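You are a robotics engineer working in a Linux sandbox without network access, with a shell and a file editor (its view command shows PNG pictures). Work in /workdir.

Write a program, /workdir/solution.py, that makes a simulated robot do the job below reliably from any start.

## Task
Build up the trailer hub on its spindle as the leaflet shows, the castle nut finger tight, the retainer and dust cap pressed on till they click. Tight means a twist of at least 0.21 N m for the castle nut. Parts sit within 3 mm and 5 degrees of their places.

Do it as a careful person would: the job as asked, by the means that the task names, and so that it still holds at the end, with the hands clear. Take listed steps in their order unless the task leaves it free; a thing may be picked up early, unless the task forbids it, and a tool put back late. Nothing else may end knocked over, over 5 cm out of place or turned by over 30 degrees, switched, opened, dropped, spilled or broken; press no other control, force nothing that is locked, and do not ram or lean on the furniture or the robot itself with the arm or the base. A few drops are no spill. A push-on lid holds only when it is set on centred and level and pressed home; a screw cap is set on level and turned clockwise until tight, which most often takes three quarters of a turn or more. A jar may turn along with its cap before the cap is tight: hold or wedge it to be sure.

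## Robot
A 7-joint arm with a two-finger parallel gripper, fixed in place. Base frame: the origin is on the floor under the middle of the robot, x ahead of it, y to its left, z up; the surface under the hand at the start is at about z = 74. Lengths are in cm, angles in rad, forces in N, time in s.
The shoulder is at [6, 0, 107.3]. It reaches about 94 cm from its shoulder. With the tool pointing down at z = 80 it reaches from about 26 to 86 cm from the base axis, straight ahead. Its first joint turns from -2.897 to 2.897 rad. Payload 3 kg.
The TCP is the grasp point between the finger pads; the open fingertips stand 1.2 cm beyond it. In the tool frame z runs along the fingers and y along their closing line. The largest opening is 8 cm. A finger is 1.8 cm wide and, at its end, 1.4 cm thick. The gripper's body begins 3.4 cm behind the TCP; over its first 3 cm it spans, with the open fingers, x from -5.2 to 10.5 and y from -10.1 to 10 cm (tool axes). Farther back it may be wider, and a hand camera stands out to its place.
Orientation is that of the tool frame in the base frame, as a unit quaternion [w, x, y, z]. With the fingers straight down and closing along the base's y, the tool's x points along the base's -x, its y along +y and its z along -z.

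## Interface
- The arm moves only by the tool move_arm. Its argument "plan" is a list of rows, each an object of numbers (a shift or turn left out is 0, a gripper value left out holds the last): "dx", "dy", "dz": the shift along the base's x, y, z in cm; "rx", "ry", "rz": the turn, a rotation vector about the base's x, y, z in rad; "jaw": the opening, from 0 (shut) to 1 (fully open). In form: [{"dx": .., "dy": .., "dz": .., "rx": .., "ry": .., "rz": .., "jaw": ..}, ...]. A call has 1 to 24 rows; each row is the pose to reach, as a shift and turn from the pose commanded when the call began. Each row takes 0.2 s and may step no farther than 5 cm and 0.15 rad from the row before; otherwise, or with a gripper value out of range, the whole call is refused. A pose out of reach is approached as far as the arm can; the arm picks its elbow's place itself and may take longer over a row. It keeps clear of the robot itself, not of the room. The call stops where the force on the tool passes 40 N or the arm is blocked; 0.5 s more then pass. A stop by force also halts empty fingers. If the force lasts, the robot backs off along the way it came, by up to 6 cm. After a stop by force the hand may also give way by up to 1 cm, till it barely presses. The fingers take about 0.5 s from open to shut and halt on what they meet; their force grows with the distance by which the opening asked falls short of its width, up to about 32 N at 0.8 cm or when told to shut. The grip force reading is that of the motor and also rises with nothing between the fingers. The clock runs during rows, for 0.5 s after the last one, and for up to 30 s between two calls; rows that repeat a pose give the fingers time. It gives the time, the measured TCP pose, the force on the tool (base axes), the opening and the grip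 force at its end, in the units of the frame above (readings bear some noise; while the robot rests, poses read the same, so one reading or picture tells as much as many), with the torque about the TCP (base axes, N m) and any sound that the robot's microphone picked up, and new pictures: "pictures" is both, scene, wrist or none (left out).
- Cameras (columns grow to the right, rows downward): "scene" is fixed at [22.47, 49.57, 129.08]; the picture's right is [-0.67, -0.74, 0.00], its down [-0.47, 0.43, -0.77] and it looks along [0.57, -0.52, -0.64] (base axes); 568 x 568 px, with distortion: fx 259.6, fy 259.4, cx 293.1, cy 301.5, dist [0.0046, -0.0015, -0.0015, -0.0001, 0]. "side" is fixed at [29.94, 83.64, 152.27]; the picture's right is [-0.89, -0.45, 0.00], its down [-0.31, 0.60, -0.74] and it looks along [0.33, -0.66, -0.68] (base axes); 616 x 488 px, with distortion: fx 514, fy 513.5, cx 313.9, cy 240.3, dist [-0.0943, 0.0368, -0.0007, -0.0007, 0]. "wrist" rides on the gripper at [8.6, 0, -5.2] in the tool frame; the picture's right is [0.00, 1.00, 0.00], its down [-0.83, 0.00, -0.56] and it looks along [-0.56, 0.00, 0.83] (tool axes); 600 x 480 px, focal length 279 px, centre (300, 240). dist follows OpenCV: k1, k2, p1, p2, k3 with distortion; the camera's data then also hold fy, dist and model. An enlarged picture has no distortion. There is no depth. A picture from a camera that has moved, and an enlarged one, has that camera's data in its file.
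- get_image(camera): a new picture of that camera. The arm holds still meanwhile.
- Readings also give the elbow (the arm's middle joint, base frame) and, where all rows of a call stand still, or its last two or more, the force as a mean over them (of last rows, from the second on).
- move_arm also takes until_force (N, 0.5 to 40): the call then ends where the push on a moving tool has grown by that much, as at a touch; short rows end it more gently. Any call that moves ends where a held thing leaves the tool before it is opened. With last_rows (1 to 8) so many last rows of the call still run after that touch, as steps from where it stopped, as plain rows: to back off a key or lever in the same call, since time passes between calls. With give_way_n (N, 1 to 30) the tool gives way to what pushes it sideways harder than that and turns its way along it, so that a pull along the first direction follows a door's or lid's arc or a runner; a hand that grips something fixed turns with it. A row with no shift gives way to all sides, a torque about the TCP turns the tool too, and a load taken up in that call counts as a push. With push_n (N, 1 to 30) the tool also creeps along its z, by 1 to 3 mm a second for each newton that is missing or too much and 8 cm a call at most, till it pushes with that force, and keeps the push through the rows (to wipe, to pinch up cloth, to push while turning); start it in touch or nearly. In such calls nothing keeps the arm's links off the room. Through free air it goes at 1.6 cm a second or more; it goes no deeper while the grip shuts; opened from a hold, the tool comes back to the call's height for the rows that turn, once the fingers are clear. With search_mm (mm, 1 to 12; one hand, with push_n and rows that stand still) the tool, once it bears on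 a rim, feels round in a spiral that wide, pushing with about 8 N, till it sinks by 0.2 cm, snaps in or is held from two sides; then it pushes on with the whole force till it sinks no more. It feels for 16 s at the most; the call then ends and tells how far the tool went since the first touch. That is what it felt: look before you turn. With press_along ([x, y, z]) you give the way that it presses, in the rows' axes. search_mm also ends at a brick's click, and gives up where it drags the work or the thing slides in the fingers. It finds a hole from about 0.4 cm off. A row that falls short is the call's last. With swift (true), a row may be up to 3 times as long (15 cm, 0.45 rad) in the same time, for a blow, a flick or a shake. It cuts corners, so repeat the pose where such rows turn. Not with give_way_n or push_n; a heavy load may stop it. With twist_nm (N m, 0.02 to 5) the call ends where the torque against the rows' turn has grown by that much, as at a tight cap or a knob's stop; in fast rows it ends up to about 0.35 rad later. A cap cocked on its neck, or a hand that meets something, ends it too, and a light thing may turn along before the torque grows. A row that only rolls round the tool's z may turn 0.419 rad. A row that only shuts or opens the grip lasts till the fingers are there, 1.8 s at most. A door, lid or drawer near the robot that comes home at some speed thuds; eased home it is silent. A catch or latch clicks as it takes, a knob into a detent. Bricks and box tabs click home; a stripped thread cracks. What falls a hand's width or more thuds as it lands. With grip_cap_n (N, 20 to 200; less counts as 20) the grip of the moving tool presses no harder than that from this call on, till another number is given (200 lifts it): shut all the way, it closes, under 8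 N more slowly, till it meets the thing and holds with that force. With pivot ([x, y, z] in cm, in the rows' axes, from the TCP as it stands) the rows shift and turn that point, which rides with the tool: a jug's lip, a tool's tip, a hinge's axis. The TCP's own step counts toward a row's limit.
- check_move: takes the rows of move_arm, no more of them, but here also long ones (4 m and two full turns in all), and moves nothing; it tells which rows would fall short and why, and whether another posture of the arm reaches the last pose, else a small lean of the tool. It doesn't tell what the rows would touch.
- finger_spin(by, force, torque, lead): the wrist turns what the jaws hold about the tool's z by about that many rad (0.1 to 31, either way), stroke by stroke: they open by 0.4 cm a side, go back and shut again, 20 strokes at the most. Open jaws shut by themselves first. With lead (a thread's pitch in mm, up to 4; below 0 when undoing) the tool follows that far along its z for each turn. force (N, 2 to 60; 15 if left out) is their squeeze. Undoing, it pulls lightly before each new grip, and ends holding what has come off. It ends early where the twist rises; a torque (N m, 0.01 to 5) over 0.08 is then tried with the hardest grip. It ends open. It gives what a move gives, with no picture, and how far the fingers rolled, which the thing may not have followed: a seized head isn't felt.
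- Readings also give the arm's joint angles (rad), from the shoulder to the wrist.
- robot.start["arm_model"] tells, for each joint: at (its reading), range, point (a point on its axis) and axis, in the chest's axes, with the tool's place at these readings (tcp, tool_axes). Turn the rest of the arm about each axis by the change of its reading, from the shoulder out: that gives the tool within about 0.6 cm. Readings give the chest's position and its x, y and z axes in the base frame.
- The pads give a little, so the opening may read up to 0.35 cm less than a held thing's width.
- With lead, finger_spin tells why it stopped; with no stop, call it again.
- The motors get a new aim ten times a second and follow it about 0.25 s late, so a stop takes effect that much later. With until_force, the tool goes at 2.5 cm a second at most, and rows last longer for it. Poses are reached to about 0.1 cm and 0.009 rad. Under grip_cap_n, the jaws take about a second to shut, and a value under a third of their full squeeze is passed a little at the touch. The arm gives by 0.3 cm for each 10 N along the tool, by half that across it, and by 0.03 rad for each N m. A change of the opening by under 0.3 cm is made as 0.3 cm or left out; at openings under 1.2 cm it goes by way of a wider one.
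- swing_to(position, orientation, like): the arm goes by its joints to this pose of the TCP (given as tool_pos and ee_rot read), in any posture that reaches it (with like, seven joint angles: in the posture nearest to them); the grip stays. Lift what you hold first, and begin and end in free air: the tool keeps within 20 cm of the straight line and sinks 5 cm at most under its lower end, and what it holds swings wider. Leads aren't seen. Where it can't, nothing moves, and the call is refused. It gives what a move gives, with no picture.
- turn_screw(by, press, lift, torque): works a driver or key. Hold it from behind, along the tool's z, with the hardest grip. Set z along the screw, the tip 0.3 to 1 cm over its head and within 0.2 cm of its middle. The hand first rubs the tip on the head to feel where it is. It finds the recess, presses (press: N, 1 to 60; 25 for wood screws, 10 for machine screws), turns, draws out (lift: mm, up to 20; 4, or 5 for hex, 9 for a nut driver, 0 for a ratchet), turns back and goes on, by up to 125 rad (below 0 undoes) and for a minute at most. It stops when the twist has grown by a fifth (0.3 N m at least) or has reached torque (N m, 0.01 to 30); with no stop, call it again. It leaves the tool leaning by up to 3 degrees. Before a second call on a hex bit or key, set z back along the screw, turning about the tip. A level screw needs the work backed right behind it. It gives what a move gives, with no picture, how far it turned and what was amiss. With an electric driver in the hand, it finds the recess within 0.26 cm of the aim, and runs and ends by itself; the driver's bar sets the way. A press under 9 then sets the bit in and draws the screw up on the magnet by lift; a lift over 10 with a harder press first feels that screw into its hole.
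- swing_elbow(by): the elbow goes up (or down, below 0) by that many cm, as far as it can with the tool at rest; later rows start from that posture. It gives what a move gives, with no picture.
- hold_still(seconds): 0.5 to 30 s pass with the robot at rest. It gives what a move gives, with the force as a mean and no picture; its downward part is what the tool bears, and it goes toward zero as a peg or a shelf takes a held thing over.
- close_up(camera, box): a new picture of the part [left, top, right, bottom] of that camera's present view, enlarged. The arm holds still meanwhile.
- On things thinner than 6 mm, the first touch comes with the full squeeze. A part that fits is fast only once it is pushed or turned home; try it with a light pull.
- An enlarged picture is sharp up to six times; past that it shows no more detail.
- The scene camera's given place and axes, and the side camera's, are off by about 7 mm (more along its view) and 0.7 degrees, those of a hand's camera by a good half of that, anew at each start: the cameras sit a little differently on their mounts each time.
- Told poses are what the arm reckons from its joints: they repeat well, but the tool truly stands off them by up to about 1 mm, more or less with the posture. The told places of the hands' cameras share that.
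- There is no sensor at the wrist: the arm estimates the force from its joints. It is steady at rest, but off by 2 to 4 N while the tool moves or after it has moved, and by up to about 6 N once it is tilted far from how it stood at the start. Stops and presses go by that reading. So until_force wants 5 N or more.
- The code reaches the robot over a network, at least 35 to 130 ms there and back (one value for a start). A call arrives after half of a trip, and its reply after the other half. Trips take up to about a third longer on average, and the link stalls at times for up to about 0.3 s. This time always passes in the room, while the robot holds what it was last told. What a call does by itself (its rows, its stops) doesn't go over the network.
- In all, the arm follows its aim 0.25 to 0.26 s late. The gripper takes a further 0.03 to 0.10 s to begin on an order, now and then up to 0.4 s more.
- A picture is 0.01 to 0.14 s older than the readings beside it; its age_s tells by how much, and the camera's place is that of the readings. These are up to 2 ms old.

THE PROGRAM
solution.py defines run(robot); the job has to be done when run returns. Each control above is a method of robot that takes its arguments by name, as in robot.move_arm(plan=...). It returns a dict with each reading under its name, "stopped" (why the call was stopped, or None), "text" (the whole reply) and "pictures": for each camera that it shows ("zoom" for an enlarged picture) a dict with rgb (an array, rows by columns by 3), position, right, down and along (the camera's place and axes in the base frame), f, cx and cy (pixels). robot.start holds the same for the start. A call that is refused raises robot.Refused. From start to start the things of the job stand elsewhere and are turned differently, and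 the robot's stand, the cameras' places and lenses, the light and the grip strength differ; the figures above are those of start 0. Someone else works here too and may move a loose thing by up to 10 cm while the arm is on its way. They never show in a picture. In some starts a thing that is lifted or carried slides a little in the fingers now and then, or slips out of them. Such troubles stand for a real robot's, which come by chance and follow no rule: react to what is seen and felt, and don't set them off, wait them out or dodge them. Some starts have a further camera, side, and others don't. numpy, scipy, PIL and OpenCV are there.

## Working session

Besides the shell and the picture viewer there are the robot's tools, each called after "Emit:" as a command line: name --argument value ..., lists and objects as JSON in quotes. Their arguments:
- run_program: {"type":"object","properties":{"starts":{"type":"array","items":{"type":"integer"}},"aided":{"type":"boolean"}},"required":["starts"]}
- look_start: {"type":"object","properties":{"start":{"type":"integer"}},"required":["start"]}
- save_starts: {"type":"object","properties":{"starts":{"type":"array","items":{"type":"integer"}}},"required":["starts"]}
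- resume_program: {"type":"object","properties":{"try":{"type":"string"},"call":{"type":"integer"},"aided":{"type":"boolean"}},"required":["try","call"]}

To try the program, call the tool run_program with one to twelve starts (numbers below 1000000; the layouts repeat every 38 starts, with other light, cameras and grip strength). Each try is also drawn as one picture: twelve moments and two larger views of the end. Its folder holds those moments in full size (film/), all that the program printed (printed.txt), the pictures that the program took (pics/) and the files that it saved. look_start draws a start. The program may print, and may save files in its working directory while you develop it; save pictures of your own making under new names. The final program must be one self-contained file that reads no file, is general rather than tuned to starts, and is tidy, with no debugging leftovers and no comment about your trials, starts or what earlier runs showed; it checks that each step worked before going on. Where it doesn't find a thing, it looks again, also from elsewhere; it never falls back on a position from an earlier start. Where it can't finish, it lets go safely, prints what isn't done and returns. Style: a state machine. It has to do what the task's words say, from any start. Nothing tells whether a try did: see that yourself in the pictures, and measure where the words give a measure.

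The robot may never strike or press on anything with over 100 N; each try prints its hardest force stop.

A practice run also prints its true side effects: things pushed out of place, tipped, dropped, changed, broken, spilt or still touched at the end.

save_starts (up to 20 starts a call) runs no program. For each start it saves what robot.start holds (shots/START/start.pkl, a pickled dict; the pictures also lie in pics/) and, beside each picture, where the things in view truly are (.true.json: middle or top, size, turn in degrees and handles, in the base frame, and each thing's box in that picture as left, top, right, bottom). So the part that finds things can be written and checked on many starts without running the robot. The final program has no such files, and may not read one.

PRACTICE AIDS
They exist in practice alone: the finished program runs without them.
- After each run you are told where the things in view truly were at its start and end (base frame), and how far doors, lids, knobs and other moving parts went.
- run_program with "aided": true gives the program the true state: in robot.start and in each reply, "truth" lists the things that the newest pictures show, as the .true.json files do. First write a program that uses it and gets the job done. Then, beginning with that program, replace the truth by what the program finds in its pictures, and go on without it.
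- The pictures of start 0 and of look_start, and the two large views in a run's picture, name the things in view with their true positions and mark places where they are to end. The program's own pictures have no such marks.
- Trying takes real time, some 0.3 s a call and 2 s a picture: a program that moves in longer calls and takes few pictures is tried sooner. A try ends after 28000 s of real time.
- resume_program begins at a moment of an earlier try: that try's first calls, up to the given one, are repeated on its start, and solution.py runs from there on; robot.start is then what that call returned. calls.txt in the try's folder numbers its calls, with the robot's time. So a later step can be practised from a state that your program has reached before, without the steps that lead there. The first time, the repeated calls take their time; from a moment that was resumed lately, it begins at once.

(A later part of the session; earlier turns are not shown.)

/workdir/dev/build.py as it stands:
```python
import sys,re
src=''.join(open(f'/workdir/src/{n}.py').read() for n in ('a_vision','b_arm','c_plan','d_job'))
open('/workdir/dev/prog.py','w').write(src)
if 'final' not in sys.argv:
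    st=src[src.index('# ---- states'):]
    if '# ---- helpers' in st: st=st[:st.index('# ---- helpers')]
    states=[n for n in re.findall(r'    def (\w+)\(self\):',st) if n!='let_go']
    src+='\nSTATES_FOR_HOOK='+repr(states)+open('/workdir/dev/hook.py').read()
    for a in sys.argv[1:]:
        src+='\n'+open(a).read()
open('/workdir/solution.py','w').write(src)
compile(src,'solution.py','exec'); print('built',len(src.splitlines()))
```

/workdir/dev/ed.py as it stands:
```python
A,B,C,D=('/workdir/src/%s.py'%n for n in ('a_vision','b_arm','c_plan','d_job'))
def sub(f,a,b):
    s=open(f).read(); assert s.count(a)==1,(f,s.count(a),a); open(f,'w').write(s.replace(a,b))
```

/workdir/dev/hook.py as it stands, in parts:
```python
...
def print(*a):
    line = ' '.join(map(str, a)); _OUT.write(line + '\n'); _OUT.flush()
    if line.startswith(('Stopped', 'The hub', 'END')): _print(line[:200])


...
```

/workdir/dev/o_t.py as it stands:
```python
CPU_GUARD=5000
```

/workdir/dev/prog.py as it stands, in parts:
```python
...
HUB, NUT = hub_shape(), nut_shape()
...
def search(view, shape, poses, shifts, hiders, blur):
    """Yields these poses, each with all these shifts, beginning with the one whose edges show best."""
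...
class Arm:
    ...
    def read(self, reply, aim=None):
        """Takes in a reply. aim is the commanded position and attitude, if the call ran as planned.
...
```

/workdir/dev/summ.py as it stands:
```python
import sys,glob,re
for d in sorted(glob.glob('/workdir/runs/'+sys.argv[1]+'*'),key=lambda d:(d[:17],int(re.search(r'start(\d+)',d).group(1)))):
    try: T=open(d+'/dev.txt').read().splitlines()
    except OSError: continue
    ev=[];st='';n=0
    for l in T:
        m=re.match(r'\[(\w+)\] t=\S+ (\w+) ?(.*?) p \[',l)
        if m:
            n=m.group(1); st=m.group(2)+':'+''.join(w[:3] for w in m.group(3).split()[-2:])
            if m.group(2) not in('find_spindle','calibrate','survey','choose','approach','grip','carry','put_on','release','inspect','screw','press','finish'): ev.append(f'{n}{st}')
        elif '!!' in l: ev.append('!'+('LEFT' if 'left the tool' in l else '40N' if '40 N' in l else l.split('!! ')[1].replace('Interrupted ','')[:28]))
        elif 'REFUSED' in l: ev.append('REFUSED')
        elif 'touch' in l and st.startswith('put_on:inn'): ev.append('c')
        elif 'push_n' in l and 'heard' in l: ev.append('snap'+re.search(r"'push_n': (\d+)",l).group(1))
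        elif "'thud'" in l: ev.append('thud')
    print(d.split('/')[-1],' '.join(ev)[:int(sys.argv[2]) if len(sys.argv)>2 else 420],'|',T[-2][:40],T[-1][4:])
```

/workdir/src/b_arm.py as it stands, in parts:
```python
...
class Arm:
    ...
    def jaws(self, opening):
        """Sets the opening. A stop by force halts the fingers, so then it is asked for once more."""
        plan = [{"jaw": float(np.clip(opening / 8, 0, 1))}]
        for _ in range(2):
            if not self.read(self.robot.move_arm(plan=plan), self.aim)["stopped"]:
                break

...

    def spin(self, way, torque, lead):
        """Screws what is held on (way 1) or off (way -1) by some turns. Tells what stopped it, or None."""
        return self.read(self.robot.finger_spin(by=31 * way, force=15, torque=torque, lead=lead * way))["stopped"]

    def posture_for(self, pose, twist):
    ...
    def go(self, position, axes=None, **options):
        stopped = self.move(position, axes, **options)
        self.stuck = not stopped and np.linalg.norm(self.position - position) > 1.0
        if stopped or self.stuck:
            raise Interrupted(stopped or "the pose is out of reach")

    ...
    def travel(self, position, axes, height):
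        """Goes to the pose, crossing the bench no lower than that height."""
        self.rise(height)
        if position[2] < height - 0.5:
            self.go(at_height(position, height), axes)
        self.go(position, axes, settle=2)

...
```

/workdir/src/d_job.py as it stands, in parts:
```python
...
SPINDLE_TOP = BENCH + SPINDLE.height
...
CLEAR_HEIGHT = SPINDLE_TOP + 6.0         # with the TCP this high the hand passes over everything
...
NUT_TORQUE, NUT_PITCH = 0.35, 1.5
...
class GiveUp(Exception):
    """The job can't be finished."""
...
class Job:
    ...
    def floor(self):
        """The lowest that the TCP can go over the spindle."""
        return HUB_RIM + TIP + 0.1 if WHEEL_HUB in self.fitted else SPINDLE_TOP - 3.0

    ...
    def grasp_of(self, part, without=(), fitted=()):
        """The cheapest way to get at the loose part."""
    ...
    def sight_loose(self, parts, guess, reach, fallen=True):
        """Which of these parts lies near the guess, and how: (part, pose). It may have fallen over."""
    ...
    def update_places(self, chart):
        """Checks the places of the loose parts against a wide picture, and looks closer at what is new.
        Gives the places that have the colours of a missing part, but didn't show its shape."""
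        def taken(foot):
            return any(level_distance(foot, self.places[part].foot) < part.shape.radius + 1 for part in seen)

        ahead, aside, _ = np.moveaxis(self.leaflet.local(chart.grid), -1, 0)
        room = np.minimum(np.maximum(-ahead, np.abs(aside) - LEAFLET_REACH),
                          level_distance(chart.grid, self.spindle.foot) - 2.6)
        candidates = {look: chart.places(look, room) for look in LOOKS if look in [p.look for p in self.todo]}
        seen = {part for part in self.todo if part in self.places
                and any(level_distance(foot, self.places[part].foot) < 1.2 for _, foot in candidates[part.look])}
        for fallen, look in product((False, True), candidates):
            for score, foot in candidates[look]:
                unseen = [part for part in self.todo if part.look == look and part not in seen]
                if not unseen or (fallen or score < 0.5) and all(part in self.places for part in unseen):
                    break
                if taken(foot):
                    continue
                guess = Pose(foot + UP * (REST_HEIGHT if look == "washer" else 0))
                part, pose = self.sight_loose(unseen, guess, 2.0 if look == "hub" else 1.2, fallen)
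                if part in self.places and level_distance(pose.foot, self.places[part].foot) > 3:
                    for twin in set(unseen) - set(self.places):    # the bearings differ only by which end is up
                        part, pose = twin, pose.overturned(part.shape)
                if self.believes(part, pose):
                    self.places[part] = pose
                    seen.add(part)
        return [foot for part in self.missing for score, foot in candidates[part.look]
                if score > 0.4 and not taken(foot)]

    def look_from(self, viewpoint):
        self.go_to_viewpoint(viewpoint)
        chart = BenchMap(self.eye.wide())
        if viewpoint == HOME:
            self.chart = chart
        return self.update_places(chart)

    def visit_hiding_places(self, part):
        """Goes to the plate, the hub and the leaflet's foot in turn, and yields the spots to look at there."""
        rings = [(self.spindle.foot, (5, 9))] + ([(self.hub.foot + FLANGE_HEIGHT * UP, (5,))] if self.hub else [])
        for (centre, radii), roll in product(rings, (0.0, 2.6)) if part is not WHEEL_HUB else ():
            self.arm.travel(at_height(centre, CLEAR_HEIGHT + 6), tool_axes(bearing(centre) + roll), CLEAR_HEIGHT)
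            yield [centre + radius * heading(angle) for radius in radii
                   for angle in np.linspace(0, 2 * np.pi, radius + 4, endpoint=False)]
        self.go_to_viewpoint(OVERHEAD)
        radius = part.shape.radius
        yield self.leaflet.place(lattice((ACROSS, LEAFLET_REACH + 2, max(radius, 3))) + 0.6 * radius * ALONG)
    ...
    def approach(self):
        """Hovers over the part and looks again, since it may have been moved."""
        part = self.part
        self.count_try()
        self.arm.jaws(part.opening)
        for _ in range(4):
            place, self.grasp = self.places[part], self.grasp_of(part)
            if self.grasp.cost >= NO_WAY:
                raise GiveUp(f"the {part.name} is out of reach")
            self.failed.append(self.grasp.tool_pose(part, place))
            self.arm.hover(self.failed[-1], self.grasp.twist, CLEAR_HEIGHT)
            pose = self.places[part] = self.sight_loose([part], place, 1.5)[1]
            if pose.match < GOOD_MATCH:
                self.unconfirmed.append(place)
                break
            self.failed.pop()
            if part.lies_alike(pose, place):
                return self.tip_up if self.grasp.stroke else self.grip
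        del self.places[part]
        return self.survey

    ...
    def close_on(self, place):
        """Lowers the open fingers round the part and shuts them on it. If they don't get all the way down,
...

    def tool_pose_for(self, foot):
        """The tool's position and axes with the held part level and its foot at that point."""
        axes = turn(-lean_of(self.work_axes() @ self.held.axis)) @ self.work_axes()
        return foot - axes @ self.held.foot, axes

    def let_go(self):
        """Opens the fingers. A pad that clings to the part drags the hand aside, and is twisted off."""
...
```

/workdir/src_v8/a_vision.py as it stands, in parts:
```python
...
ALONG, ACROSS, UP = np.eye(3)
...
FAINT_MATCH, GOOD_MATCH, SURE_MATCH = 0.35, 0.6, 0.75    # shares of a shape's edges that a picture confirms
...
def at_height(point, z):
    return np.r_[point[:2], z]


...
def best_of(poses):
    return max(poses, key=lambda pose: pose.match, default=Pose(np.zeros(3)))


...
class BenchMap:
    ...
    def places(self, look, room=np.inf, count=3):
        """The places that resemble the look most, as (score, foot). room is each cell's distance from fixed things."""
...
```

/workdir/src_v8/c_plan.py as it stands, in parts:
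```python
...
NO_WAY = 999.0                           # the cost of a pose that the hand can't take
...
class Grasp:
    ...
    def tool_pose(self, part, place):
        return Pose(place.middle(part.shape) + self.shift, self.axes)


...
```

```bash
cd /workdir; cat runs/11[78]*/dev.txt runs/122*/dev.txt | grep -i "spin" | grep -v "spindle" | sed 's/[0-9.-]\+/N/g' | cut -c1-330 | sort | uniq -c | sort -rn | head -20; echo; grep -n -i "finger_spin\|screw\|take_off" runs/122_start106/dev.txt | cut -c1-300 | head -30
```

```text
    118     fit[N] SPINDLE [N N N] tilt N m N 
     34       N finger_spin {'by': N, 'force': N, 'torque': N, 'lead': N} p [N, N, N] F [N, N, N] op N {'fingers rolled': N}
     27       N finger_spin {'by': N, 'force': N, 'torque': N, 'lead': N} p [N, N, N] F [N, N, N] op N {'the twist at the wrist rose to the torque asked for', 'fingers rolle
     19     fit[N] SPINDLE_AND_PLATE [N N N] tilt N m N 
     16     fit[N] SPINDLE [N N N  ] tilt N m N 
     14     fit[N] SPINDLE [N N  N] tilt N m N 
      6       N finger_spin {'by': N, 'force': N, 'torque': N, 'lead': N} p [N, N, N] F [N, N, N] op N {'the grip shut on nothing', 'fingers rolled': N}
      4     fit[N] SPINDLE_AND_PLATE [N N N ] tilt N m N 
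      4     fit[N] SPINDLE [N  N N] tilt N m N 
      4     fit[N] SPINDLE [N   N N] tilt N m N 
      3     fit[N] SPINDLE_AND_PLATE [N N  N] tilt N m N 
      3     fit[N] SPINDLE [N N   N] tilt N m N 
      2     fit[N] SPINDLE [N N N ] tilt N m N 
      2       N finger_spin {'by': N, 'force': N, 'torque': N, 'lead': N} p [N, N, N] F [N, N, N] op N {'the force on the tool passed its limit at N N (the readings are fro
      1     fit[N] SPINDLE_AND_PLATE [N   N N] tilt N m N 
      1     fit[N] SPINDLE [N N  N  ] tilt N m N 
      1     fit[N] SPINDLE [N  N N ] tilt N m N 
      1     fit[N] SPINDLE [N   N  N] tilt N m N 
      1       N finger_spin {'by': N, 'force': N, 'torque': N, 'lead': N} p [N, N, N] F [N, N, N] op N {'it has come off its thread and is still held', 'fingers rolled': N

126:[199] t=325.3 screw castle nut p [68.   35.01 88.56] op 2.8 held [-0.01 -0.02  1.84] [ 0.  0. -1.]
127:      200 finger_spin {'by': 31, 'force': 15, 'torque': 0.35, 'lead': 1.5} p [68.0, 34.99, 88.05] F [-1.8, 2.0, -3.0] op 4.42 {'fingers rolled': 17.802}
128:      201 finger_spin {'by': 31, 'force': 15, 'torque': 0.35, 'lead': 1.5} p [67.92, 34.96, 87.63] F [-0.8, 0.4, -0.2] op 4.44 {'the force on the tool passed its limit at 40 N (the readings are fro
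131:[206] t=456.6 take_off castle nut p [67.96 35.03 94.12] op 5.24
132:      213 finger_spin {'by': -31, 'force': 15, 'torque': 1.0499999999999998, 'lead': -1.5} p [67.82, 35.08, 88.3] F [-1.4, -0.2, -0.2] op 4.4 {'the twist at the wrist rose to the torque asked for', 'fingers rolle
133:      214 finger_spin {'by': -31, 'force': 15, 'torque': 1.0499999999999998, 'lead': -1.5} p [65.29, 35.07, 88.07] F [0.9, 0.2, -0.9] op 0.0 {'the grip shut on nothing', 'fingers rolled': -0.716}
138:[222] t=594.4 take_off castle nut p [67.96 35.01 94.15] op 5.24
139:      229 finger_spin {'by': -31, 'force': 15, 'torque': 1.0499999999999998, 'lead': -1.5} p [67.87, 32.54, 87.65] F [0.3, 0.9, -1.5] op 0.0 {'the grip shut on nothing', 'fingers rolled': -0.716}
144:[237] t=631.6 take_off castle nut p [67.96 34.97 94.14] op 5.18
145:      244 finger_spin {'by': -31, 'force': 15, 'torque': 1.0499999999999998, 'lead': -1.5} p [68.0, 32.52, 87.66] F [-2.0, 0.2, -1.9] op 0.0 {'the grip shut on nothing', 'fingers rolled': -0.716}
150:[252] t=668.8 take_off castle nut p [67.96 34.92 94.05] op 5.18
151:      259 finger_spin {'by': -31, 'force': 15, 'torque': 1.0499999999999998, 'lead': -1.5} p [68.04, 34.86, 87.91] F [-3.8, 0.2, 0.9] op 2.93 {'the force on the tool passed its limit at 40 N (the readings are fro
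161:[266] t=714.4 take_off castle nut p [67.92 34.98 94.05] op 5.24
162:      273 finger_spin {'by': -31, 'force': 15, 'torque': 1.0499999999999998, 'lead': -1.5} p [68.34, 32.5, 87.63] F [1.3, 0.4, -2.0] op 0.0 {'the grip shut on nothing', 'fingers rolled': -0.716}
167:[281] t=752.5 take_off castle nut p [67.97 34.96 94.09] op 5.22
168:      288 finger_spin {'by': -31, 'force': 15, 'torque': 1.0499999999999998, 'lead': -1.5} p [70.43, 33.72, 87.71] F [-0.7, -0.4, -0.1] op 0.0 {'the grip shut on nothing', 'fingers rolled': -1.518}
173:[296] t=794.0 take_off castle nut p [67.97 34.97 94.12] op 5.17
174:      303 finger_spin {'by': -31, 'force': 15, 'torque': 1.0499999999999998, 'lead': -1.5} p [67.92, 35.16, 88.41] F [0.3, 0.3, 1.2] op 4.4 {'fingers rolled': -15.307}
175:      304 finger_spin {'by': -31, 'force': 15, 'torque': 1.0499999999999998, 'lead': -1.5} p [65.5, 36.05, 88.06] F [-1.5, 1.5, -1.2] op 0.0 {'the grip shut on nothing', 'fingers rolled': -0.716}
180:[312] t=920.3 take_off castle nut p [67.98 34.96 94.13] op 5.17
181:      319 finger_spin {'by': -31, 'force': 15, 'torque': 1.0499999999999998, 'lead': -1.5} p [68.01, 35.03, 88.02] F [-1.5, -0.4, -1.1] op 4.38 {'fingers rolled': -7.959}
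182:      320 finger_spin {'by': -31, 'force': 15, 'torque': 1.0499999999999998, 'lead': -1.5} p [68.0, 34.99, 88.59] F [-1.7, -0.2, -1.9] op 4.4 {'fingers rolled': -15.708}
183:      321 finger_spin {'by': -31, 'force': 15, 'torque': 1.0499999999999998, 'lead': -1.5} p [67.99, 34.98, 89.13] F [-2.8, 1.3, -0.2] op 4.4 {'fingers rolled': -15.708}
184:      322 finger_spin {'by': -31, 'force': 15, 'torque': 1.0499999999999998, 'lead': -1.5} p [68.01, 35.02, 89.94] F [-0.9, 0.7, -2.4] op 2.49 {'it has come off its thread and is still held', 'fingers rolled': -3.
204:[359] t=1225.6 screw castle nut p [67.91 34.95 88.59] op 2.8 held [-0.03 -0.02  1.86] [-0.01 -0.   -1.  ]
205:      360 finger_spin {'by': 31, 'force': 15, 'torque': 0.35, 'lead': 1.5} p [67.93, 35.11, 88.06] F [-1.8, 0.1, -0.6] op 4.42 {'fingers rolled': 17.802}
206:      361 finger_spin {'by': 31, 'force': 15, 'torque': 0.35, 'lead': 1.5} p [68.02, 35.04, 87.62] F [-2.3, 2.8, -0.1] op 4.34 {'the twist at the wrist rose to the torque asked for', 'fingers rolle
```

```bash
cd /workdir; sed -n 120,150p runs/122_start106/dev.txt | cut -c1-520; grep -n "finger_spin" runs/122_start106/calls.txt | head -3; cat dev/hook.py | head -70
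```

```text
[188] t=306.4 grip castle nut p [49.05 26.49 82.85] op 4.87
    fit[56] NUT [48.97 26.57 73.94] tilt 0.0 m 0.97 
[194] t=317.5 carry castle nut p [48.98 26.56 77.74] op 2.8 held [ 0.04 -0.    1.83] [ 0.  0. -1.]
    fit[57] NUT [67.95 34.94 90.32] tilt 0.2 m 0.93 
[197] t=321.1 put_on castle nut p [67.93 34.95 92.16] op 2.8 held [-0.01 -0.02  1.84] [ 0.  0. -1.]
      199 move_arm {'until_force': 6} p [68.0, 35.01, 88.56] F [0.6, 0.3, -0.7] op 2.8 {"row 6: touch; the commanded pose now lies on the row's line, as far 
[199] t=325.3 screw castle nut p [68.   35.01 88.56] op 2.8 held [-0.01 -0.02  1.84] [ 0.  0. -1.]
      200 finger_spin {'by': 31, 'force': 15, 'torque': 0.35, 'lead': 1.5} p [68.0, 34.99, 88.05] F [-1.8, 2.0, -3.0] op 4.42 {'fingers rolled': 17.802}
      201 finger_spin {'by': 31, 'force': 15, 'torque': 0.35, 'lead': 1.5} p [67.92, 34.96, 87.63] F [-0.8, 0.4, -0.2] op 4.44 {'the force on the tool passed its limit at 40 N (the readings are fro
[203] t=454.4 inspect castle nut p [67.92 34.96 87.61] op 5.24
    fit[58] NUT [67.97 34.96 85.96] tilt 0.2 m 0.95 
[206] t=456.6 take_off castle nut p [67.96 35.03 94.12] op 5.24
      213 finger_spin {'by': -31, 'force': 15, 'torque': 1.0499999999999998, 'lead': -1.5} p [67.82, 35.08, 88.3] F [-1.4, -0.2, -0.2] op 4.4 {'the twist at the wrist rose to the torque asked for', 'fingers rolle
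      214 finger_spin {'by': -31, 'force': 15, 'torque': 1.0499999999999998, 'lead': -1.5} p [65.29, 35.07, 88.07] F [0.9, 0.2, -0.9] op 0.0 {'the grip shut on nothing', 'fingers rolled': -0.716}
[216] t=588.4 carry castle nut p [65.29 35.05 90.12] op 0.0 held [ 0.   -0.    1.86] [ 0.  0. -1.]
[218] t=591.5 recover castle nut p [68.01 34.92 92.09] op 0.0 held [ 0.   -0.    1.86] [ 0.  0. -1.]
[220] t=593.2 inspect castle nut p [68.04 34.98 93.05] op 5.24
    fit[59] NUT [67.96 34.96 85.97] tilt 0.4 m 0.98 
[222] t=594.4 take_off castle nut p [67.96 35.01 94.15] op 5.24
      229 finger_spin {'by': -31, 'force': 15, 'torque': 1.0499999999999998, 'lead': -1.5} p [67.87, 32.54, 87.65] F [0.3, 0.9, -1.5] op 0.0 {'the grip shut on nothing', 'fingers rolled': -0.716}
[231] t=625.3 carry castle nut p [67.8  32.56 89.67] op 0.0 held [-0.01  0.01  1.8 ] [ 0.01 -0.01 -1.  ]
[233] t=628.5 recover castle nut p [67.97 34.99 92.03] op 0.0 held [-0.01  0.01  1.8 ] [ 0.01 -0.01 -1.  ]
[235] t=630.4 inspect castle nut p [67.94 35.   93.12] op 5.18
    fit[60] NUT [67.97 34.96 85.96] tilt 0.2 m 0.97 
[237] t=631.6 take_off castle nut p [67.96 34.97 94.14] op 5.18
      244 finger_spin {'by': -31, 'force': 15, 'torque': 1.0499999999999998, 'lead': -1.5} p [68.0, 32.52, 87.66] F [-2.0, 0.2, -1.9] op 0.0 {'the grip shut on nothing', 'fingers rolled': -0.716}
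[246] t=662.6 carry castle nut p [67.99 32.48 89.66] op 0.0 held [-0.04 -0.    1.79] [-0.  0. -1.]
[248] t=665.7 recover castle nut p [67.94 35.05 92.13] op 0.0 held [-0.04 -0.    1.79] [-0.  0. -1.]
[250] t=667.7 inspect castle nut p [67.93 35.01 93.09] op 5.18
    fit[61] NUT [67.96 34.95 85.95] tilt 0.1 m 0.96 
[252] t=668.8 take_off castle nut p [67.96 34.92 94.05] op 5.18
200:200 385.9 s finger_spin
201:201 452.5 s finger_spin
213:213 558.3 s finger_spin


# ======== development hook (never part of the final program)
import pickle as _pk, time as _tm
np.set_printoptions(precision=2, suppress=True, linewidth=200)
_LOG = []
CPU_GUARD = 1500
_OUT = open('dev.txt', 'w'); _print = print; _BRIEF = []


def print(*a):
    line = ' '.join(map(str, a)); _OUT.write(line + '\n'); _OUT.flush()
    if line.startswith(('Stopped', 'The hub', 'END')): _print(line[:200])


_LAST = {}
_NAMES = {id(v): k for k, v in list(globals().items()) if isinstance(v, Shape)}
_TRUE = {"SEAL": "seal", "NARROW_END_UP": "bearing", "WIDE_END_UP": "bearing", "HUB": "hub", "WASHER": "washer", "NUT": "castle", "RETAINER": "retainer", "CAP": "cap"}


def _snap():
    j = _LAST.get('job')
    if not j or not j.spindle: return {}
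    return dict(mount=j.eye.mount.copy(), spindle=(j.spindle.foot.copy(), j.spindle.axes.copy()), todo=[PARTS.index(p) for p in j.todo], part=PARTS.index(j.part),
                places={PARTS.index(p): (q.foot.copy(), q.axes.copy()) for p, q in j.places.items()}, leaflet=j.leaflet and (j.leaflet.foot.copy(), j.leaflet.axes.copy()),
                held=j.held and (j.held.foot.copy(), j.held.axes.copy()), opening=j.arm.opening)


class _Spy:
    def __init__(s, robot):
        s._r = robot; s.start = robot.start; s.Refused = robot.Refused; s.n = 0

    def __getattr__(s, name):
        f = getattr(s._r, name)

        def call(**kw):
            if _tm.process_time() > CPU_GUARD: raise SystemError('cpu guard')
            try:
                r = f(**kw)
            except s._r.Refused as e:
                print('   REFUSED', name, str(e)[:200]); raise
            s.n += 1; _LAST['n'] = s.n
            if 'tool_pos' in r: _LAST['r'] = r
            if name in ('get_image', 'close_up'):
                pic = dict(list(r['pictures'].values())[0])
                pic['rgb'] = cv2.imencode('.png', pic['rgb'])[1]
                _LOG.append(dict(pic=pic, **_snap(), truth=r.get('truth'), n=s.n, state=_LAST.get('state'), fits=[],
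                                 joints={k: v for k, v in _LAST.get('r', s.start).items() if 'joint' in k or 'elbow' in k or k == 'time'}, p=_LAST.get('r', s.start)['tool_pos'], q=_LAST.get('r', s.start)['ee_rot']))
            else:
                odd = {k: v for k, v in r.items() if k in ('stopped', 'heard', 'fingers rolled') and v or 'reach' in k}
                if odd or 'push_n' in kw or name == 'finger_spin':
                    print('     ', s.n, name, {k: v for k, v in kw.items() if k != 'plan'}, 'p', r['tool_pos'], 'F', r['force'], 'op', r['opening'], str(odd).replace("'stopped': ", '').replace('stopped in ', '').replace('the force on the tool changed by as much as was asked', 'touch').replace('; the commanded pose is now the measured one', '')[:70])
            return r
        return call


_locate = locate
_QUIET = [0]


def _note(view, shape, out, hiders, tag):
    name = _NAMES.get(id(shape), '?'); e = _LOG[-1]; note = ''
    if e['truth'] and name in _TRUE:
        ts = [t for t in e['truth'] if _TRUE[name] in t['name'] and 'rest' not in t['name']]
        if ts:
            mid = out.middle(shape)
            t = min(ts, key=lambda t: np.linalg.norm(mid - t['centre']))
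            note = f"err {mid - t['centre']} true tilt {t.get('tilt')}"
    e['fits'].append(dict(shape=name, foot=out.foot.copy(), axes=out.axes.copy(), match=out.match, mount=view.mount.copy(),
                          px=view.project(out.place(view.visible(shape, out, hiders)[0]))))
```

```bash
cd /workdir; python - <<'E'
import sys,re,glob,numpy as np
sys.path.insert(0,'dev')
import prog as P
print(P.HUB_RIM, P.NUT.height, P.HUB_RIM+P.TIP+0.1)
rows=[]
for d in sorted(glob.glob('runs/1[01]*')+glob.glob('runs/12*')):
    try: T=open(d+'/dev.txt').read().splitlines()
    except OSError: continue
    for i,l in enumerate(T):
        if re.match(r'\[\d+\] t=\S+ screw',l):
            z0=float(re.search(r'p \[([^\]]*)\]',l).group(1).split()[2]); h=re.search(r'held \[([^\]]*)\]',l).group(1).split()[2]
            zs=[]
            for m in T[i+1:i+6]:
                if 'finger_spin' not in m: break
                zs.append((float(re.search(r'p \[([^\]]*)\]',m).group(1).split(',')[2]), 'T' if 'torque asked' in m else 'F' if '40 N' in m else '-'))
            rows.append((d[5:],z0,h,zs))
rows=[r for r in rows if r[3]]
rows.sort(key=lambda r:r[3][-1][0])
print(len(rows))
for r in rows[:10]+rows[len(rows)//2-2:len(rows)//2+2]+rows[-10:]: print(r)
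E
grep -n "class Part" -A45 src/c_plan.py | head -90
```

```text
86.35 1.78 87.64999999999999
63
('122_start106', 88.59, '1.86', [(88.06, '-'), (87.62, 'T')])
('117_start71', 88.56, '1.78', [(88.05, '-'), (87.63, 'T')])
('122_start106', 88.56, '1.84', [(88.05, '-'), (87.63, 'F')])
('102_start207', 88.52, '1.78', [(88.03, '-'), (87.64, 'T')])
('111_start229', 88.48, '1.71', [(87.92, '-'), (87.65, 'T')])
('117_start181', 88.57, '1.8', [(87.51, '-'), (87.65, 'T')])
('118_start246', 88.53, '1.83', [(88.09, '-'), (87.65, 'T')])
('101_start201', 88.55, '1.78', [(87.96, '-'), (87.68, 'T')])
('111_start230', 88.56, '1.8', [(88.09, '-'), (87.68, 'T')])
('101_start200', 88.56, '1.86', [(88.05, '-'), (87.69, 'T')])
('102_start139', 88.6, '1.83', [(88.17, '-'), (87.82, 'T')])
('111_start213', 88.59, '1.84', [(88.1, '-'), (87.82, 'T')])
('111_start228', 88.58, '1.76', [(88.19, '-'), (87.82, 'T')])
('118_start295', 88.59, '1.81', [(88.18, '-'), (87.84, 'T')])
('111_start231', 88.77, '1.78', [(88.42, '-'), (88.07, 'T')])
('117_start73', 88.61, '1.86', [(88.33, '-'), (88.07, 'T')])
('101_start100', 88.84, '1.83', [(88.47, '-'), (88.08, 'T')])
('117_start75', 88.58, '1.81', [(88.21, '-'), (88.08, 'T')])
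('118_start235', 88.5, '1.74', [(88.26, '-'), (88.08, 'T')])
('101_start101', 88.56, '1.84', [(88.46, '-'), (88.08, '-'), (88.1, 'T')])
('101_start98', 88.82, '1.82', [(88.58, '-'), (88.25, 'T')])
('111_start232', 88.59, '1.81', [(88.47, '-'), (88.28, 'T')])
('118_start237', 89.13, '2.36', [(88.84, '-'), (88.64, '-'), (88.55, '-'), (88.54, 'T')])
('117_start69', 88.89, '2.06', [(89.02, '-'), (88.9, '-'), (88.78, 'T')])
6:class Part:
7-    name: str
8-    look: str
9-    shape: Shape
10-    width: float                         # between the fingers
11-    grip: float                          # height of the TCP over its foot
12-    seat: float                          # height of its foot over the bench once it is fitted
13-    touch: float                         # and where it first bears when it is lowered
14-    fitting: str = "slip"                # "slip", "screw" or "press"
15-    squash: float = 0.0                  # a soft part is squeezed by just this much
16-    slant: float = 0.0                   # pads that lie flat along a thin wall may cling to it, so they cross it aslant
17-
18-    @property
19-    def opening(self):
20-        """Of the fingers round it."""
21-        return min(self.width + 2.0, 8.0)
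22-
23-    def lies_alike(self, one, other):
24-        """Whether a grasp for one of these poses suits the other."""
25-        spin = wrap(one.yaw - other.yaw, self.shape.period) if self.shape.period and one.tilt < 0.1 else 0
26-        shift = np.linalg.norm(one.middle(self.shape) - other.middle(self.shape))
27-        return shift < 0.7 and np.linalg.norm(one.axis - other.axis) < 0.15 and abs(spin) < 0.15
28-
29-    def columns(self, pose):
30-        """Upright cylinders (x, y, radius, top) that enclose the part."""
31-        x, y, z = pose.middle(self.shape)
32-        if self.shape is HUB:
33-            return [(x, y, radius, pose.foot[2] + top) for radius, top in ((6.2, 2.0), (5.7, 4.8), (2.85, 8.0))]
34-        return [(x, y, 4.6 if on_rest(self, pose) else self.shape.radius, z + self.shape.depth(np.pi - pose.tilt))]
35-
36-
37-PARTS = [Part("grease seal", "seal", SEAL, 4.6, 1.35, 3.8, 3.8, squash=1.1),
38-         Part("inner bearing", "bearing", NARROW_END_UP, 4.4, 1.0, 4.7, 4.7),
39-         Part("wheel hub", "hub", HUB, 5.7, 6.3, 4.35, 4.35),
40-         Part("outer bearing", "bearing", WIDE_END_UP, 4.4, 1.8, 10.2, 10.2),
41-         Part("spindle washer", "washer", WASHER, 3.8, 0.95, 11.7, 11.7),
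42-         Part("castle nut", "nut", NUT, 2.9, 1.8, 12.0, 13.0, "screw"),
43-         Part("nut retainer", "retainer", RETAINER, 3.3, 1.35, 13.5, 13.8, "press"),
44-         Part("dust cap", "cap", CAP, 4.7, 2.4, 11.77, 12.22, "press", slant=0.22)]
45-WHEEL_HUB, NUT_RETAINER, DUST_CAP = PARTS[2], PARTS[6], PARTS[7]
46-PLATE_HEIGHT, FLANGE_HEIGHT = 0.8, 2.0
47-REST_HEIGHT = 1.6                        # of the wooden rail that the washer lies on
48-ARM_LENGTH = 71.94                       # from the shoulder to the wrist, stretched
49-GRASP_TILTS = (0, 0.12, 0.22, 0.33, 0.42, 0.5, 0.58, -0.12, -0.22, -0.33, -0.44, -0.55, -0.66, -0.78, -0.9, -1.0)
50-GRASP_SHORTS = (0, 0.4, 0.8, 1.2)        # a tilted hand may stay this far short of the part's middle
51-RELEASE_TILTS = np.linspace(-1.0, 0.5, 76)
```

```bash
cd /workdir; grep -h -B2 "'by': -31" runs/*/dev.txt | grep -v "^--" | cut -c1-230 | grep -v 122_ | head -40; grep -l "'by': -31" runs/*/dev.txt
```

```text
    fit[41] NUT [68.   24.94 86.81] tilt 0.3 m 0.96 err [ 0.   -0.06  0.  ] true tilt 0
[188] t=603.8 take_off castle nut p [68.01 24.97 94.13] op 5.2
      195 finger_spin {'by': -31, 'force': 15, 'torque': 1.0499999999999998, 'lead': -1.5} p [68.03, 24.95, 89.08] F [0.0, 1.5, -0.6] op 4.34 {'fingers rolled': -15.795}
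      196 finger_spin {'by': -31, 'force': 15, 'torque': 1.0499999999999998, 'lead': -1.5} p [68.04, 25.02, 89.85] F [0.0, 1.6, -2.1] op 2.47 {'it has come off its thread and is still held', 'fingers rolled': -7.
    fit[43] NUT [68.02 24.94 86.48] tilt 0.2 m 0.97 err [ 0.03 -0.05 -0.03] true tilt 0
[209] t=790.9 take_off castle nut p [68.05 24.98 94.15] op 5.15
      216 finger_spin {'by': -31, 'force': 15, 'torque': 1.0499999999999998, 'lead': -1.5} p [67.98, 25.04, 89.15] F [-1.3, 1.1, -1.5] op 2.83 {'it has come off its thread and is still held', 'fingers rolled': -13
    fit[48] NUT [68.32 25.23 86.81] tilt 34.4 m 0.96 err [ 0.05 -0.09 -0.05] true tilt 34
[234] t=879.0 take_off castle nut p [68.01 24.92 94.13] op 5.2
      241 finger_spin {'by': -31, 'force': 15, 'torque': 1.0499999999999998, 'lead': -1.5} p [67.98, 25.15, 88.68] F [-0.9, 0.1, -1.4] op 2.83 {'it has come off its thread and is still held', 'fingers rolled': -6.
    fit[58] NUT [67.97 34.96 85.96] tilt 0.2 m 0.95 
[206] t=456.6 take_off castle nut p [67.96 35.03 94.12] op 5.24
      213 finger_spin {'by': -31, 'force': 15, 'torque': 1.0499999999999998, 'lead': -1.5} p [67.82, 35.08, 88.3] F [-1.4, -0.2, -0.2] op 4.4 {'the twist at the wrist rose to the torque asked for', 'fingers rolle
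      214 finger_spin {'by': -31, 'force': 15, 'torque': 1.0499999999999998, 'lead': -1.5} p [65.29, 35.07, 88.07] F [0.9, 0.2, -0.9] op 0.0 {'the grip shut on nothing', 'fingers rolled': -0.716}
    fit[59] NUT [67.96 34.96 85.97] tilt 0.4 m 0.98 
[222] t=594.4 take_off castle nut p [67.96 35.01 94.15] op 5.24
      229 finger_spin {'by': -31, 'force': 15, 'torque': 1.0499999999999998, 'lead': -1.5} p [67.87, 32.54, 87.65] F [0.3, 0.9, -1.5] op 0.0 {'the grip shut on nothing', 'fingers rolled': -0.716}
    fit[60] NUT [67.97 34.96 85.96] tilt 0.2 m 0.97 
[237] t=631.6 take_off castle nut p [67.96 34.97 94.14] op 5.18
      244 finger_spin {'by': -31, 'force': 15, 'torque': 1.0499999999999998, 'lead': -1.5} p [68.0, 32.52, 87.66] F [-2.0, 0.2, -1.9] op 0.0 {'the grip shut on nothing', 'fingers rolled': -0.716}
    fit[61] NUT [67.96 34.95 85.95] tilt 0.1 m 0.96 
[252] t=668.8 take_off castle nut p [67.96 34.92 94.05] op 5.18
      259 finger_spin {'by': -31, 'force': 15, 'torque': 1.0499999999999998, 'lead': -1.5} p [68.04, 34.86, 87.91] F [-3.8, 0.2, 0.9] op 2.93 {'the force on the tool passed its limit at 40 N (the readings are fro
    fit[62] NUT [67.97 34.95 85.94] tilt 0.2 m 0.95 
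[266] t=714.4 take_off castle nut p [67.92 34.98 94.05] op 5.24
      273 finger_spin {'by': -31, 'force': 15, 'torque': 1.0499999999999998, 'lead': -1.5} p [68.34, 32.5, 87.63] F [1.3, 0.4, -2.0] op 0.0 {'the grip shut on nothing', 'fingers rolled': -0.716}
    fit[63] NUT [67.96 34.95 85.96] tilt 0.1 m 0.96 
[281] t=752.5 take_off castle nut p [67.97 34.96 94.09] op 5.22
      288 finger_spin {'by': -31, 'force': 15, 'torque': 1.0499999999999998, 'lead': -1.5} p [70.43, 33.72, 87.71] F [-0.7, -0.4, -0.1] op 0.0 {'the grip shut on nothing', 'fingers rolled': -1.518}
    fit[64] NUT [67.99 34.95 85.97] tilt 0.1 m 0.96 
[296] t=794.0 take_off castle nut p [67.97 34.97 94.12] op 5.17
      303 finger_spin {'by': -31, 'force': 15, 'torque': 1.0499999999999998, 'lead': -1.5} p [67.92, 35.16, 88.41] F [0.3, 0.3, 1.2] op 4.4 {'fingers rolled': -15.307}
      304 finger_spin {'by': -31, 'force': 15, 'torque': 1.0499999999999998, 'lead': -1.5} p [65.5, 36.05, 88.06] F [-1.5, 1.5, -1.2] op 0.0 {'the grip shut on nothing', 'fingers rolled': -0.716}
    fit[65] NUT [67.96 34.96 85.98] tilt 0.1 m 0.94 
[312] t=920.3 take_off castle nut p [67.98 34.96 94.13] op 5.17
      319 finger_spin {'by': -31, 'force': 15, 'torque': 1.0499999999999998, 'lead': -1.5} p [68.01, 35.03, 88.02] F [-1.5, -0.4, -1.1] op 4.38 {'fingers rolled': -7.959}
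      320 finger_spin {'by': -31, 'force': 15, 'torque': 1.0499999999999998, 'lead': -1.5} p [68.0, 34.99, 88.59] F [-1.7, -0.2, -1.9] op 4.4 {'fingers rolled': -15.708}
      321 finger_spin {'by': -31, 'force': 15, 'torque': 1.0499999999999998, 'lead': -1.5} p [67.99, 34.98, 89.13] F [-2.8, 1.3, -0.2] op 4.4 {'fingers rolled': -15.708}
      322 finger_spin {'by': -31, 'force': 15, 'torque': 1.0499999999999998, 'lead': -1.5} p [68.01, 35.02, 89.94] F [-0.9, 0.7, -2.4] op 2.49 {'it has come off its thread and is still held', 'fingers rolled': -3.
runs/083_start76/dev.txt
runs/122_start106/dev.txt
```

```bash
cd /workdir; python dev/summ.py 122 900; grep -n "approach\|fit\[\|!!" runs/122_start383/dev.txt | tail -32 | cut -c1-200
```

```text
122_start106 16find_leaflet:gresea 87set_down:casnut thud !LEFT 88recover:casnut 105set_down:casnut 206take_off:casnut 218recover:casnut 222take_off:casnut 233recover:casnut 237take_off:casnut 248recover:casnut 252take_off:casnut !40N 261recover:casnut 261set_down:casnut !LEFT 262recover:casnut 266take_off:casnut 277recover:casnut 281take_off:casnut 292recover:casnut 296take_off:casnut 308recover:casnut 312take_off:casnut 332recover:casnut 332set_down:casnut snap30 snap20 | The hub is built up. t 1463.8 calls 426 pictures 85 cpu 79
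122_start333 16find_leaflet:gresea 65set_down:innbea 112set_down:outbea 134set_down:casnut !LEFT 135recover:casnut 150set_down:casnut 172set_down:nutret !LEFT 221recover:outbea !LEFT 237recover:outbea thud !LEFT 298recover:casnut thud !LEFT 338recover:nutret snap20 snap10 | The hub is built up. t 766.1 calls 391 pictures 95 cpu 85
122_start383 16find_leaflet:gresea 153set_down:duscap 175set_down:casnut thud !LEFT 178recover:casnut 199set_down:casnut 224set_down:casnut !GiveUp the castle nut couldn | Stopped: the castle nut couldn't be fitt t 1877.4 calls 688 pictures 211 cpu 828
366:    fit[181] NUT [51.19 45.14 74.79] tilt 0.0 m 0.09 
367:    fit[182] NUT [58.86 36.61 74.79] tilt 0.0 m 0.12 
368:    fit[183] NUT [23.48 52.77 73.97] tilt 0.0 m 0.14 
371:[603] t=1594.5 approach castle nut p [ 41.81  27.76 110.03] op 4.87
372:    fit[184] NUT [23.9  53.02 74.08] tilt 0.0 m 0.24 
374:    fit[185] NUT [23.55 51.79 74.07] tilt 0.0 m 0.23 
376:    fit[186] NUT [23.85 53.02 74.09] tilt 0.0 m 0.20 
378:    fit[187] NUT [23.53 51.72 74.  ] tilt 0.0 m 0.23 
382:    fit[189] NUT [23.51 52.78 73.99] tilt 0.0 m 0.16 
383:    fit[190] NUT [59.7  37.36 74.  ] tilt 0.0 m 0.14 
384:    fit[191] NUT [51.48 45.63 74.  ] tilt 0.0 m 0.10 
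385:    fit[192] NUT [23.74 52.45 74.01] tilt 0.0 m 0.11 
388:[631] t=1687.6 approach castle nut p [ 41.81  27.63 110.  ] op 4.87
389:    fit[193] NUT [23.88 53.07 74.04] tilt 0.0 m 0.25 
391:    fit[194] NUT [23.55 51.78 74.06] tilt 0.0 m 0.24 
393:    fit[195] NUT [23.77 52.44 73.97] tilt 0.0 m 0.14 
395:    fit[196] NUT [23.54 51.74 74.01] tilt 0.0 m 0.27 
399:    fit[198] NUT [23.58 52.8  73.98] tilt 0.0 m 0.10 
400:    fit[199] NUT [50.98 44.77 74.8 ] tilt 0.0 m 0.11 
401:    fit[200] NUT [59.66 37.29 74.  ] tilt 0.0 m 0.12 
402:    fit[201] NUT [23.69 52.55 73.98] tilt 0.0 m 0.16 
405:[659] t=1776.3 approach castle nut p [ 41.93  27.69 110.  ] op 4.87
406:    fit[202] NUT [23.96 52.48 74.06] tilt 0.0 m 0.22 
408:    fit[203] NUT [23.55 51.77 74.04] tilt 0.0 m 0.21 
410:    fit[204] NUT [23.72 52.5  73.89] tilt 0.0 m 0.22 
412:    fit[205] NUT [23.56 51.74 74.05] tilt 0.0 m 0.19 
416:    fit[207] NUT [23.61 52.61 74.  ] tilt 0.0 m 0.11 
417:    fit[208] NUT [51.26 45.21 74.01] tilt 0.0 m 0.07 
418:    fit[209] NUT [59.2  37.08 74.81] tilt 0.0 m 0.18 
419:    fit[210] NUT [23.58 52.67 73.99] tilt 0.0 m 0.13 
422:[687] t=1865.4 approach castle nut p [ 41.79  27.69 109.97] op 4.87
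423:   !! GiveUp the castle nut couldn't be fitted
```

```bash
cd /workdir; cp -r src src_v9; python - <<'E'
import sys; sys.path.insert(0,'dev')
from ed import *
sub(D,'''        for _ in range(4):
            place, self.grasp = self.places[part], self.grasp_of(part)
''','''        for looks in range(4):
            place, self.grasp = self.places[part], self.grasp_of(part)
''')
sub(D,'''            pose = self.places[part] = self.sight_loose([part], place, 1.5)[1]
            if pose.match < GOOD_MATCH:
                self.unconfirmed.append(place)
                break
            self.failed.pop()
''','''            pose = self.sight_loose([part], place, 1.5)[1]
            if pose.match < GOOD_MATCH:
                self.unconfirmed.append(place)
                break
            if looks >= 2:               # where the views keep disagreeing, the clearer one counts
                pose = best_of([pose, place])
            self.places[part] = pose
            self.failed.pop()
''')
sub(D,'''        for _ in range(4):
            stopped = self.arm.spin(1, NUT_TORQUE, NUT_PITCH)
            if stopped:
                self.secured = "torque asked" in stopped
                break
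        self.let_go()
''','''        """Spins the nut down till it is tight."""
        self.secured = "torque asked" in self.arm.spin(1, NUT_TORQUE, NUT_PITCH, self.floor)
        self.let_go()
''')
sub(B,'''    def spin(self, way, torque, lead):
        """Screws what is held on (way 1) or off (way -1) by some turns. Tells what stopped it, or None."""
        return self.read(self.robot.finger_spin(by=31 * way, force=15, torque=torque, lead=lead * way))["stopped"]
''','''    def spin(self, way, torque, lead, floor):
        """Screws what is held on (way 1) or off (way -1), and tells what stopped that. The tool follows the thread
        down, so between the calls the open fingers go up far enough to stay over the floor."""
        for _ in range(5):
            stopped = self.read(self.robot.finger_spin(by=31 * way, force=15, torque=torque, lead=lead * way))["stopped"]
            if stopped:
                return stopped
            if self.position[2] < floor + 0.5:
                self.go(at_height(self.position, floor + 0.55))
        return "it turns on and on"
''')
sub(D,'''        self.places[part] = pose
        return self.take_off

    def take_off(self):
        """Takes back the part that sits wrongly on the spindle."""
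        arm, part, place = self.arm, self.part, self.places.pop(self.part)
        if self.grasp.cost >= NO_WAY:
            raise GiveUp(f"the {part.name} sits wrongly and can't be gripped")
        self.failed.append(self.grasp.tool_pose(part, place))
        arm.jaws(part.opening)
        arm.travel(self.failed[-1].foot + 3 * UP, self.grasp.axes, CLEAR_HEIGHT)
        self.close_on(place)
        self.failed.pop()
        if part.fitting == "screw" and place.foot[2] < SPINDLE_TOP - 0.2:
            for _ in range(4):
                arm.spin(-1, 3 * NUT_TORQUE, NUT_PITCH)
                if arm.opening < part.width + 0.5:
                    break
            arm.jaws(0)
        arm.go(arm.position + 2 * UP, step=0.5)
''','''        self.places[part] = pose
        loose_nut = part is self.todo[0] and part.fitting == "screw" and level and gap < 1.2 and not self.secured
        return self.tighten if loose_nut and self.grasp.direct else self.take_off

    def tighten(self):
        """Goes on with a nut that sits level on its thread, but isn't tight."""
        self.grip_again(self.places.pop(self.part))
        return self.screw

    def take_off(self):
        """Takes back the part that sits wrongly on the spindle."""
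        arm, part, place = self.arm, self.part, self.places.pop(self.part)
        self.grip_again(place)
        if part.fitting == "screw" and place.foot[2] < SPINDLE_TOP - 0.2:
            if "come off" not in arm.spin(-1, 3 * NUT_TORQUE, NUT_PITCH, self.floor):
                return self.release
            arm.jaws(0)
        arm.go(arm.position + 2 * UP, step=0.5)
''')
sub(D,'''    def tool_pose_for(self, foot):
''','''    def grip_again(self, place):
        """Takes hold of the part where it sits on the spindle."""
        if self.grasp.cost >= NO_WAY:
            raise GiveUp(f"the {self.part.name} sits wrongly and can't be gripped")
        self.failed.append(self.grasp.tool_pose(self.part, place))
        self.arm.jaws(self.part.opening)
        self.arm.travel(self.failed[-1].foot + 3 * UP, self.grasp.axes, CLEAR_HEIGHT)
        self.close_on(place)
        self.failed.pop()

    def tool_pose_for(self, foot):
''')
E
grep -n "def best_of" -A4 src/a_vision.py; grep -n "class Pose" -A14 src/a_vision.py; grep -n "def plan_grasp" -A62 src/c_plan.py; awk 'length>120' src/*.py
```

```text
262:def best_of(poses):
263-    return max(poses, key=lambda pose: pose.match, default=Pose(np.zeros(3)))
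264-
265-
266-# ---------------------------------------------------------------- pictures
208:class Pose:
209-    """Where a shape stands: the middle of its foot, its axes, and how well the picture agreed."""
210-    foot: np.ndarray
211-    axes: np.ndarray = field(default_factory=lambda: np.eye(3))
212-    match: float = 0.0
213-
214-    @property
215-    def axis(self):
216-        return self.axes[:, 2]
217-
218-    @property
219-    def tilt(self):
220-        return np.arccos(np.clip(self.axis[2], -1, 1))
221-
222-    @property
182:def plan_grasp(part, pose, surroundings, floor=BENCH, twist=0.0):
183-    """The grasp that reaches the part with room to spare and lets the hand stand it most nearly upright.
184-    The TCP stays above the floor."""
185-    shape, middle = part.shape, pose.middle(part.shape)
186-    support = middle[2] - shape.depth(pose.tilt)
187-    facing, period = closing_directions(part, pose)
188-    yaws, tilts, shorts = np.array(list(product(facing + np.arange(24) * np.pi / 12, GRASP_TILTS, GRASP_SHORTS))).T
189-    sine, cosine = np.abs(np.sin(tilts)), np.cos(tilts)
190-    askew = np.abs(wrap(yaws - facing, period)) if period else 0 * yaws
191-    able = (shorts == 0) | (tilts != 0) & (shorts < TIP * sine + 0.9 * cosine - 0.45)
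192-    too_askew = askew > (0.55 if on_rest(part, pose) else 0.3)
193-    able &= ~too_askew | (0.1 < np.sin(pose.tilt) < 0.6)    # a part that just leans gives way to the fingers
194-    if pose.place(np.outer(shape.widest, UP))[:, 2].max() < support + 0.45 and not on_rest(part, pose):
195-        able &= shorts == 0              # only the lowest corner of a tilted finger meets such a low rim
196-        shorts = TIP * sine - 0.65 * cosine
197-    ahead = np.c_[np.cos(yaws), np.sin(yaws), 0 * yaws]
198-    anchor = pose.place(part.grip * UP) if pose.tilt < 0.1 or shape is HUB else middle
199-    positions = anchor - (shorts * np.sign(tilts))[:, None] * ahead
200-    lowest = BENCH + hand_depth(tilts) if on_rest(part, pose) else support + hand_depth(tilts) - 0.2
201-    positions[:, 2] = np.maximum(max(anchor[2], floor), lowest)
202-    axes = np.array([tool_axes(yaw, tilt) for yaw, tilt in zip(yaws, tilts)])
203-    able &= within_reach(positions, axes, twist)
204-    lean = np.arctan2(ahead @ pose.axis, pose.axis[2])
205-    able &= np.abs(wrap(lean + tilts, np.pi)) > part.slant - 0.04
206-    left_over = np.abs(wrap((lean + tilts)[:, None] - RELEASE_TILTS)).min(1)
207-    plain = (np.abs(tilts) == part.slant) & (shorts <= 0)
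208-    cost = (2 * ~plain + 4 * np.abs(tilts) + 3 * np.maximum(shorts, 0) + 5 * askew + 8 * too_askew
209-            + 12 * left_over + 0.3 * np.abs(wrap(yaws - bearing(middle))) + TWISTING_COST * bool(twist)
210-            + NO_WAY * ~able)
211-    cost[able] += surroundings.cost(positions[able], axes[able], part.opening, twist)
212-    best = cost.argmin()
213-    direct = plain[best] and pose.tilt < 0.1 and (askew[best] < 0.1 or shape is not NUT)
214-    return Grasp(axes[best], positions[best] - middle, cost[best], direct, twist)
215-
216-
217-def plan_stroke(path, yaw, askews, middle, surroundings):
218-    """The cheapest way to run the shut fingers along the path, with the tool turned off that yaw by one of askews."""
219-    outward, options = np.cross(heading(bearing(middle)), UP), []
220-    for askew, lean in product(askews, (0, 0.15, 0.3, 0.45, 0.6)):
221-        axes = np.tile(turn(lean * outward) @ tool_axes(yaw + askew), (len(path), 1, 1))
222-        cost = (TIPPING_COST + 4 * lean + 3 * abs(wrap(askew, np.pi / 2))
223-                + (surroundings.cost(path, axes, 0) + NO_WAY * ~within_reach(path, axes)).max())
224-        options.append(Grasp(axes[0], path[0] - middle, cost, stroke=tuple(path[1:] - path[0])))
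225-    return min(options, key=lambda grasp: grasp.cost)
226-
227-
228-def swung(point, pivot, ahead, angles):
229-    """The point's way as a thing tips ahead over the pivot."""
230-    return np.array([pivot + turn(angle * np.cross(UP, ahead)) @ (point - pivot) for angle in angles])
231-
232-
233-def plan_tipping(shape, pose, surroundings):
234-    """The stroke that pushes a lying part over its rim on to its foot."""
235-    back = unit(pose.axis * [1, 1, 0])
236-    down = shape.radius * (np.cos(pose.tilt) * back - np.sin(pose.tilt) * UP)
237-    rim = pose.place(shape.widest.min() * UP) + down
238-    edge = pose.place((FLANGE_HEIGHT if shape is HUB else shape.height) * UP) - down
239-    angles = np.linspace(0, pose.tilt + 0.2 - np.arctan(2 * shape.radius / shape.height), 16)
240-    path = swung(edge, rim, -back, angles) + 0.9 * back + 0.2 * UP
241-    return plan_stroke(np.array([path[0] + 2 * back, *path]), np.arctan2(back[1], back[0]), np.arange(12) * np.pi / 6,
242-                       pose.middle(shape), surroundings)
243-
244-
            stopped = self.read(self.robot.finger_spin(by=31 * way, force=15, torque=torque, lead=lead * way))["stopped"]
```

```bash
cd /workdir; python - <<'E'
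import sys; sys.path.insert(0,'dev')
from ed import *
sub(B,'''            stopped = self.read(self.robot.finger_spin(by=31 * way, force=15, torque=torque, lead=lead * way))["stopped"]
            if stopped:
                return stopped
''','''            reply = self.read(self.robot.finger_spin(by=31 * way, force=15, torque=torque, lead=lead * way))
            if reply["stopped"]:
                return reply["stopped"]
''')
E
awk 'length>120' src/*.py; python dev/resume.py 122_start106 203 inspect dev/o_t.py; sed -n 200,206p runs/122_start106/calls.txt
```

```text
built 1800
200 385.9 s finger_spin
201 452.5 s finger_spin
202 453.4 s move_arm
203 454.4 s move_arm
204 455.4 s move_arm
205 456.6 s move_arm
206 456.6 s close_up
```

Emit:
resume_program --try "122_start106" --call 203

```text
start 106: the program ran to its end; ended at 597 s after 86 calls; force stops 1, the hardest at 40 N; side effects: none; picture: runs/123_start106/film.png
truly, at the start (base frame, cm): grease seal middle [51.5, 28.8, 74.4], turned 27.0 degrees; taper bearing middle [65.3, 48.5, 74.7], turned -43.0 degrees; wheel hub middle [46.1, 57.2, 78.0], turned -114.0 degrees; taper bearing middle [74.7, 17.4, 74.8], turned 72.0 degrees; spindle washer middle [74.7, 8.9, 75.7], turned 83.0 degrees; castle nut middle [60.1, 38.7, 74.9], turned -126.0 degrees; nut retainer middle [63.4, 10.4, 74.5], turned 173.0 degrees; dust cap middle [82.9, 31.5, 75.6], turned -156.0 degrees
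truly, at the end (base frame, cm): grease seal middle [68.0, 35.0, 78.2], turned 24.0 degrees; taper bearing middle [68.0, 35.0, 79.5], turned -67.0 degrees; wheel hub middle [68.0, 35.0, 82.4], turned -150.0 degrees; taper bearing middle [68.0, 35.0, 85.0], turned 27.0 degrees; spindle washer middle [68.0, 35.0, 85.9], turned 121.0 degrees; castle nut middle [68.0, 35.0, 86.9], turned -58.0 degrees; nut retainer middle [68.0, 35.0, 88.0], turned -165.0 degrees; dust cap middle [68.0, 35.0, 87.4], turned 46.0 degrees; leaflet middle [100.6, 42.7, 87.3], turned -87.0 degrees; washer rest middle [74.7, 8.9, 74.8], turned -7.0 degrees
The hub is built up.
END t 597.1 calls 86 pictures 17 cpu 11
```

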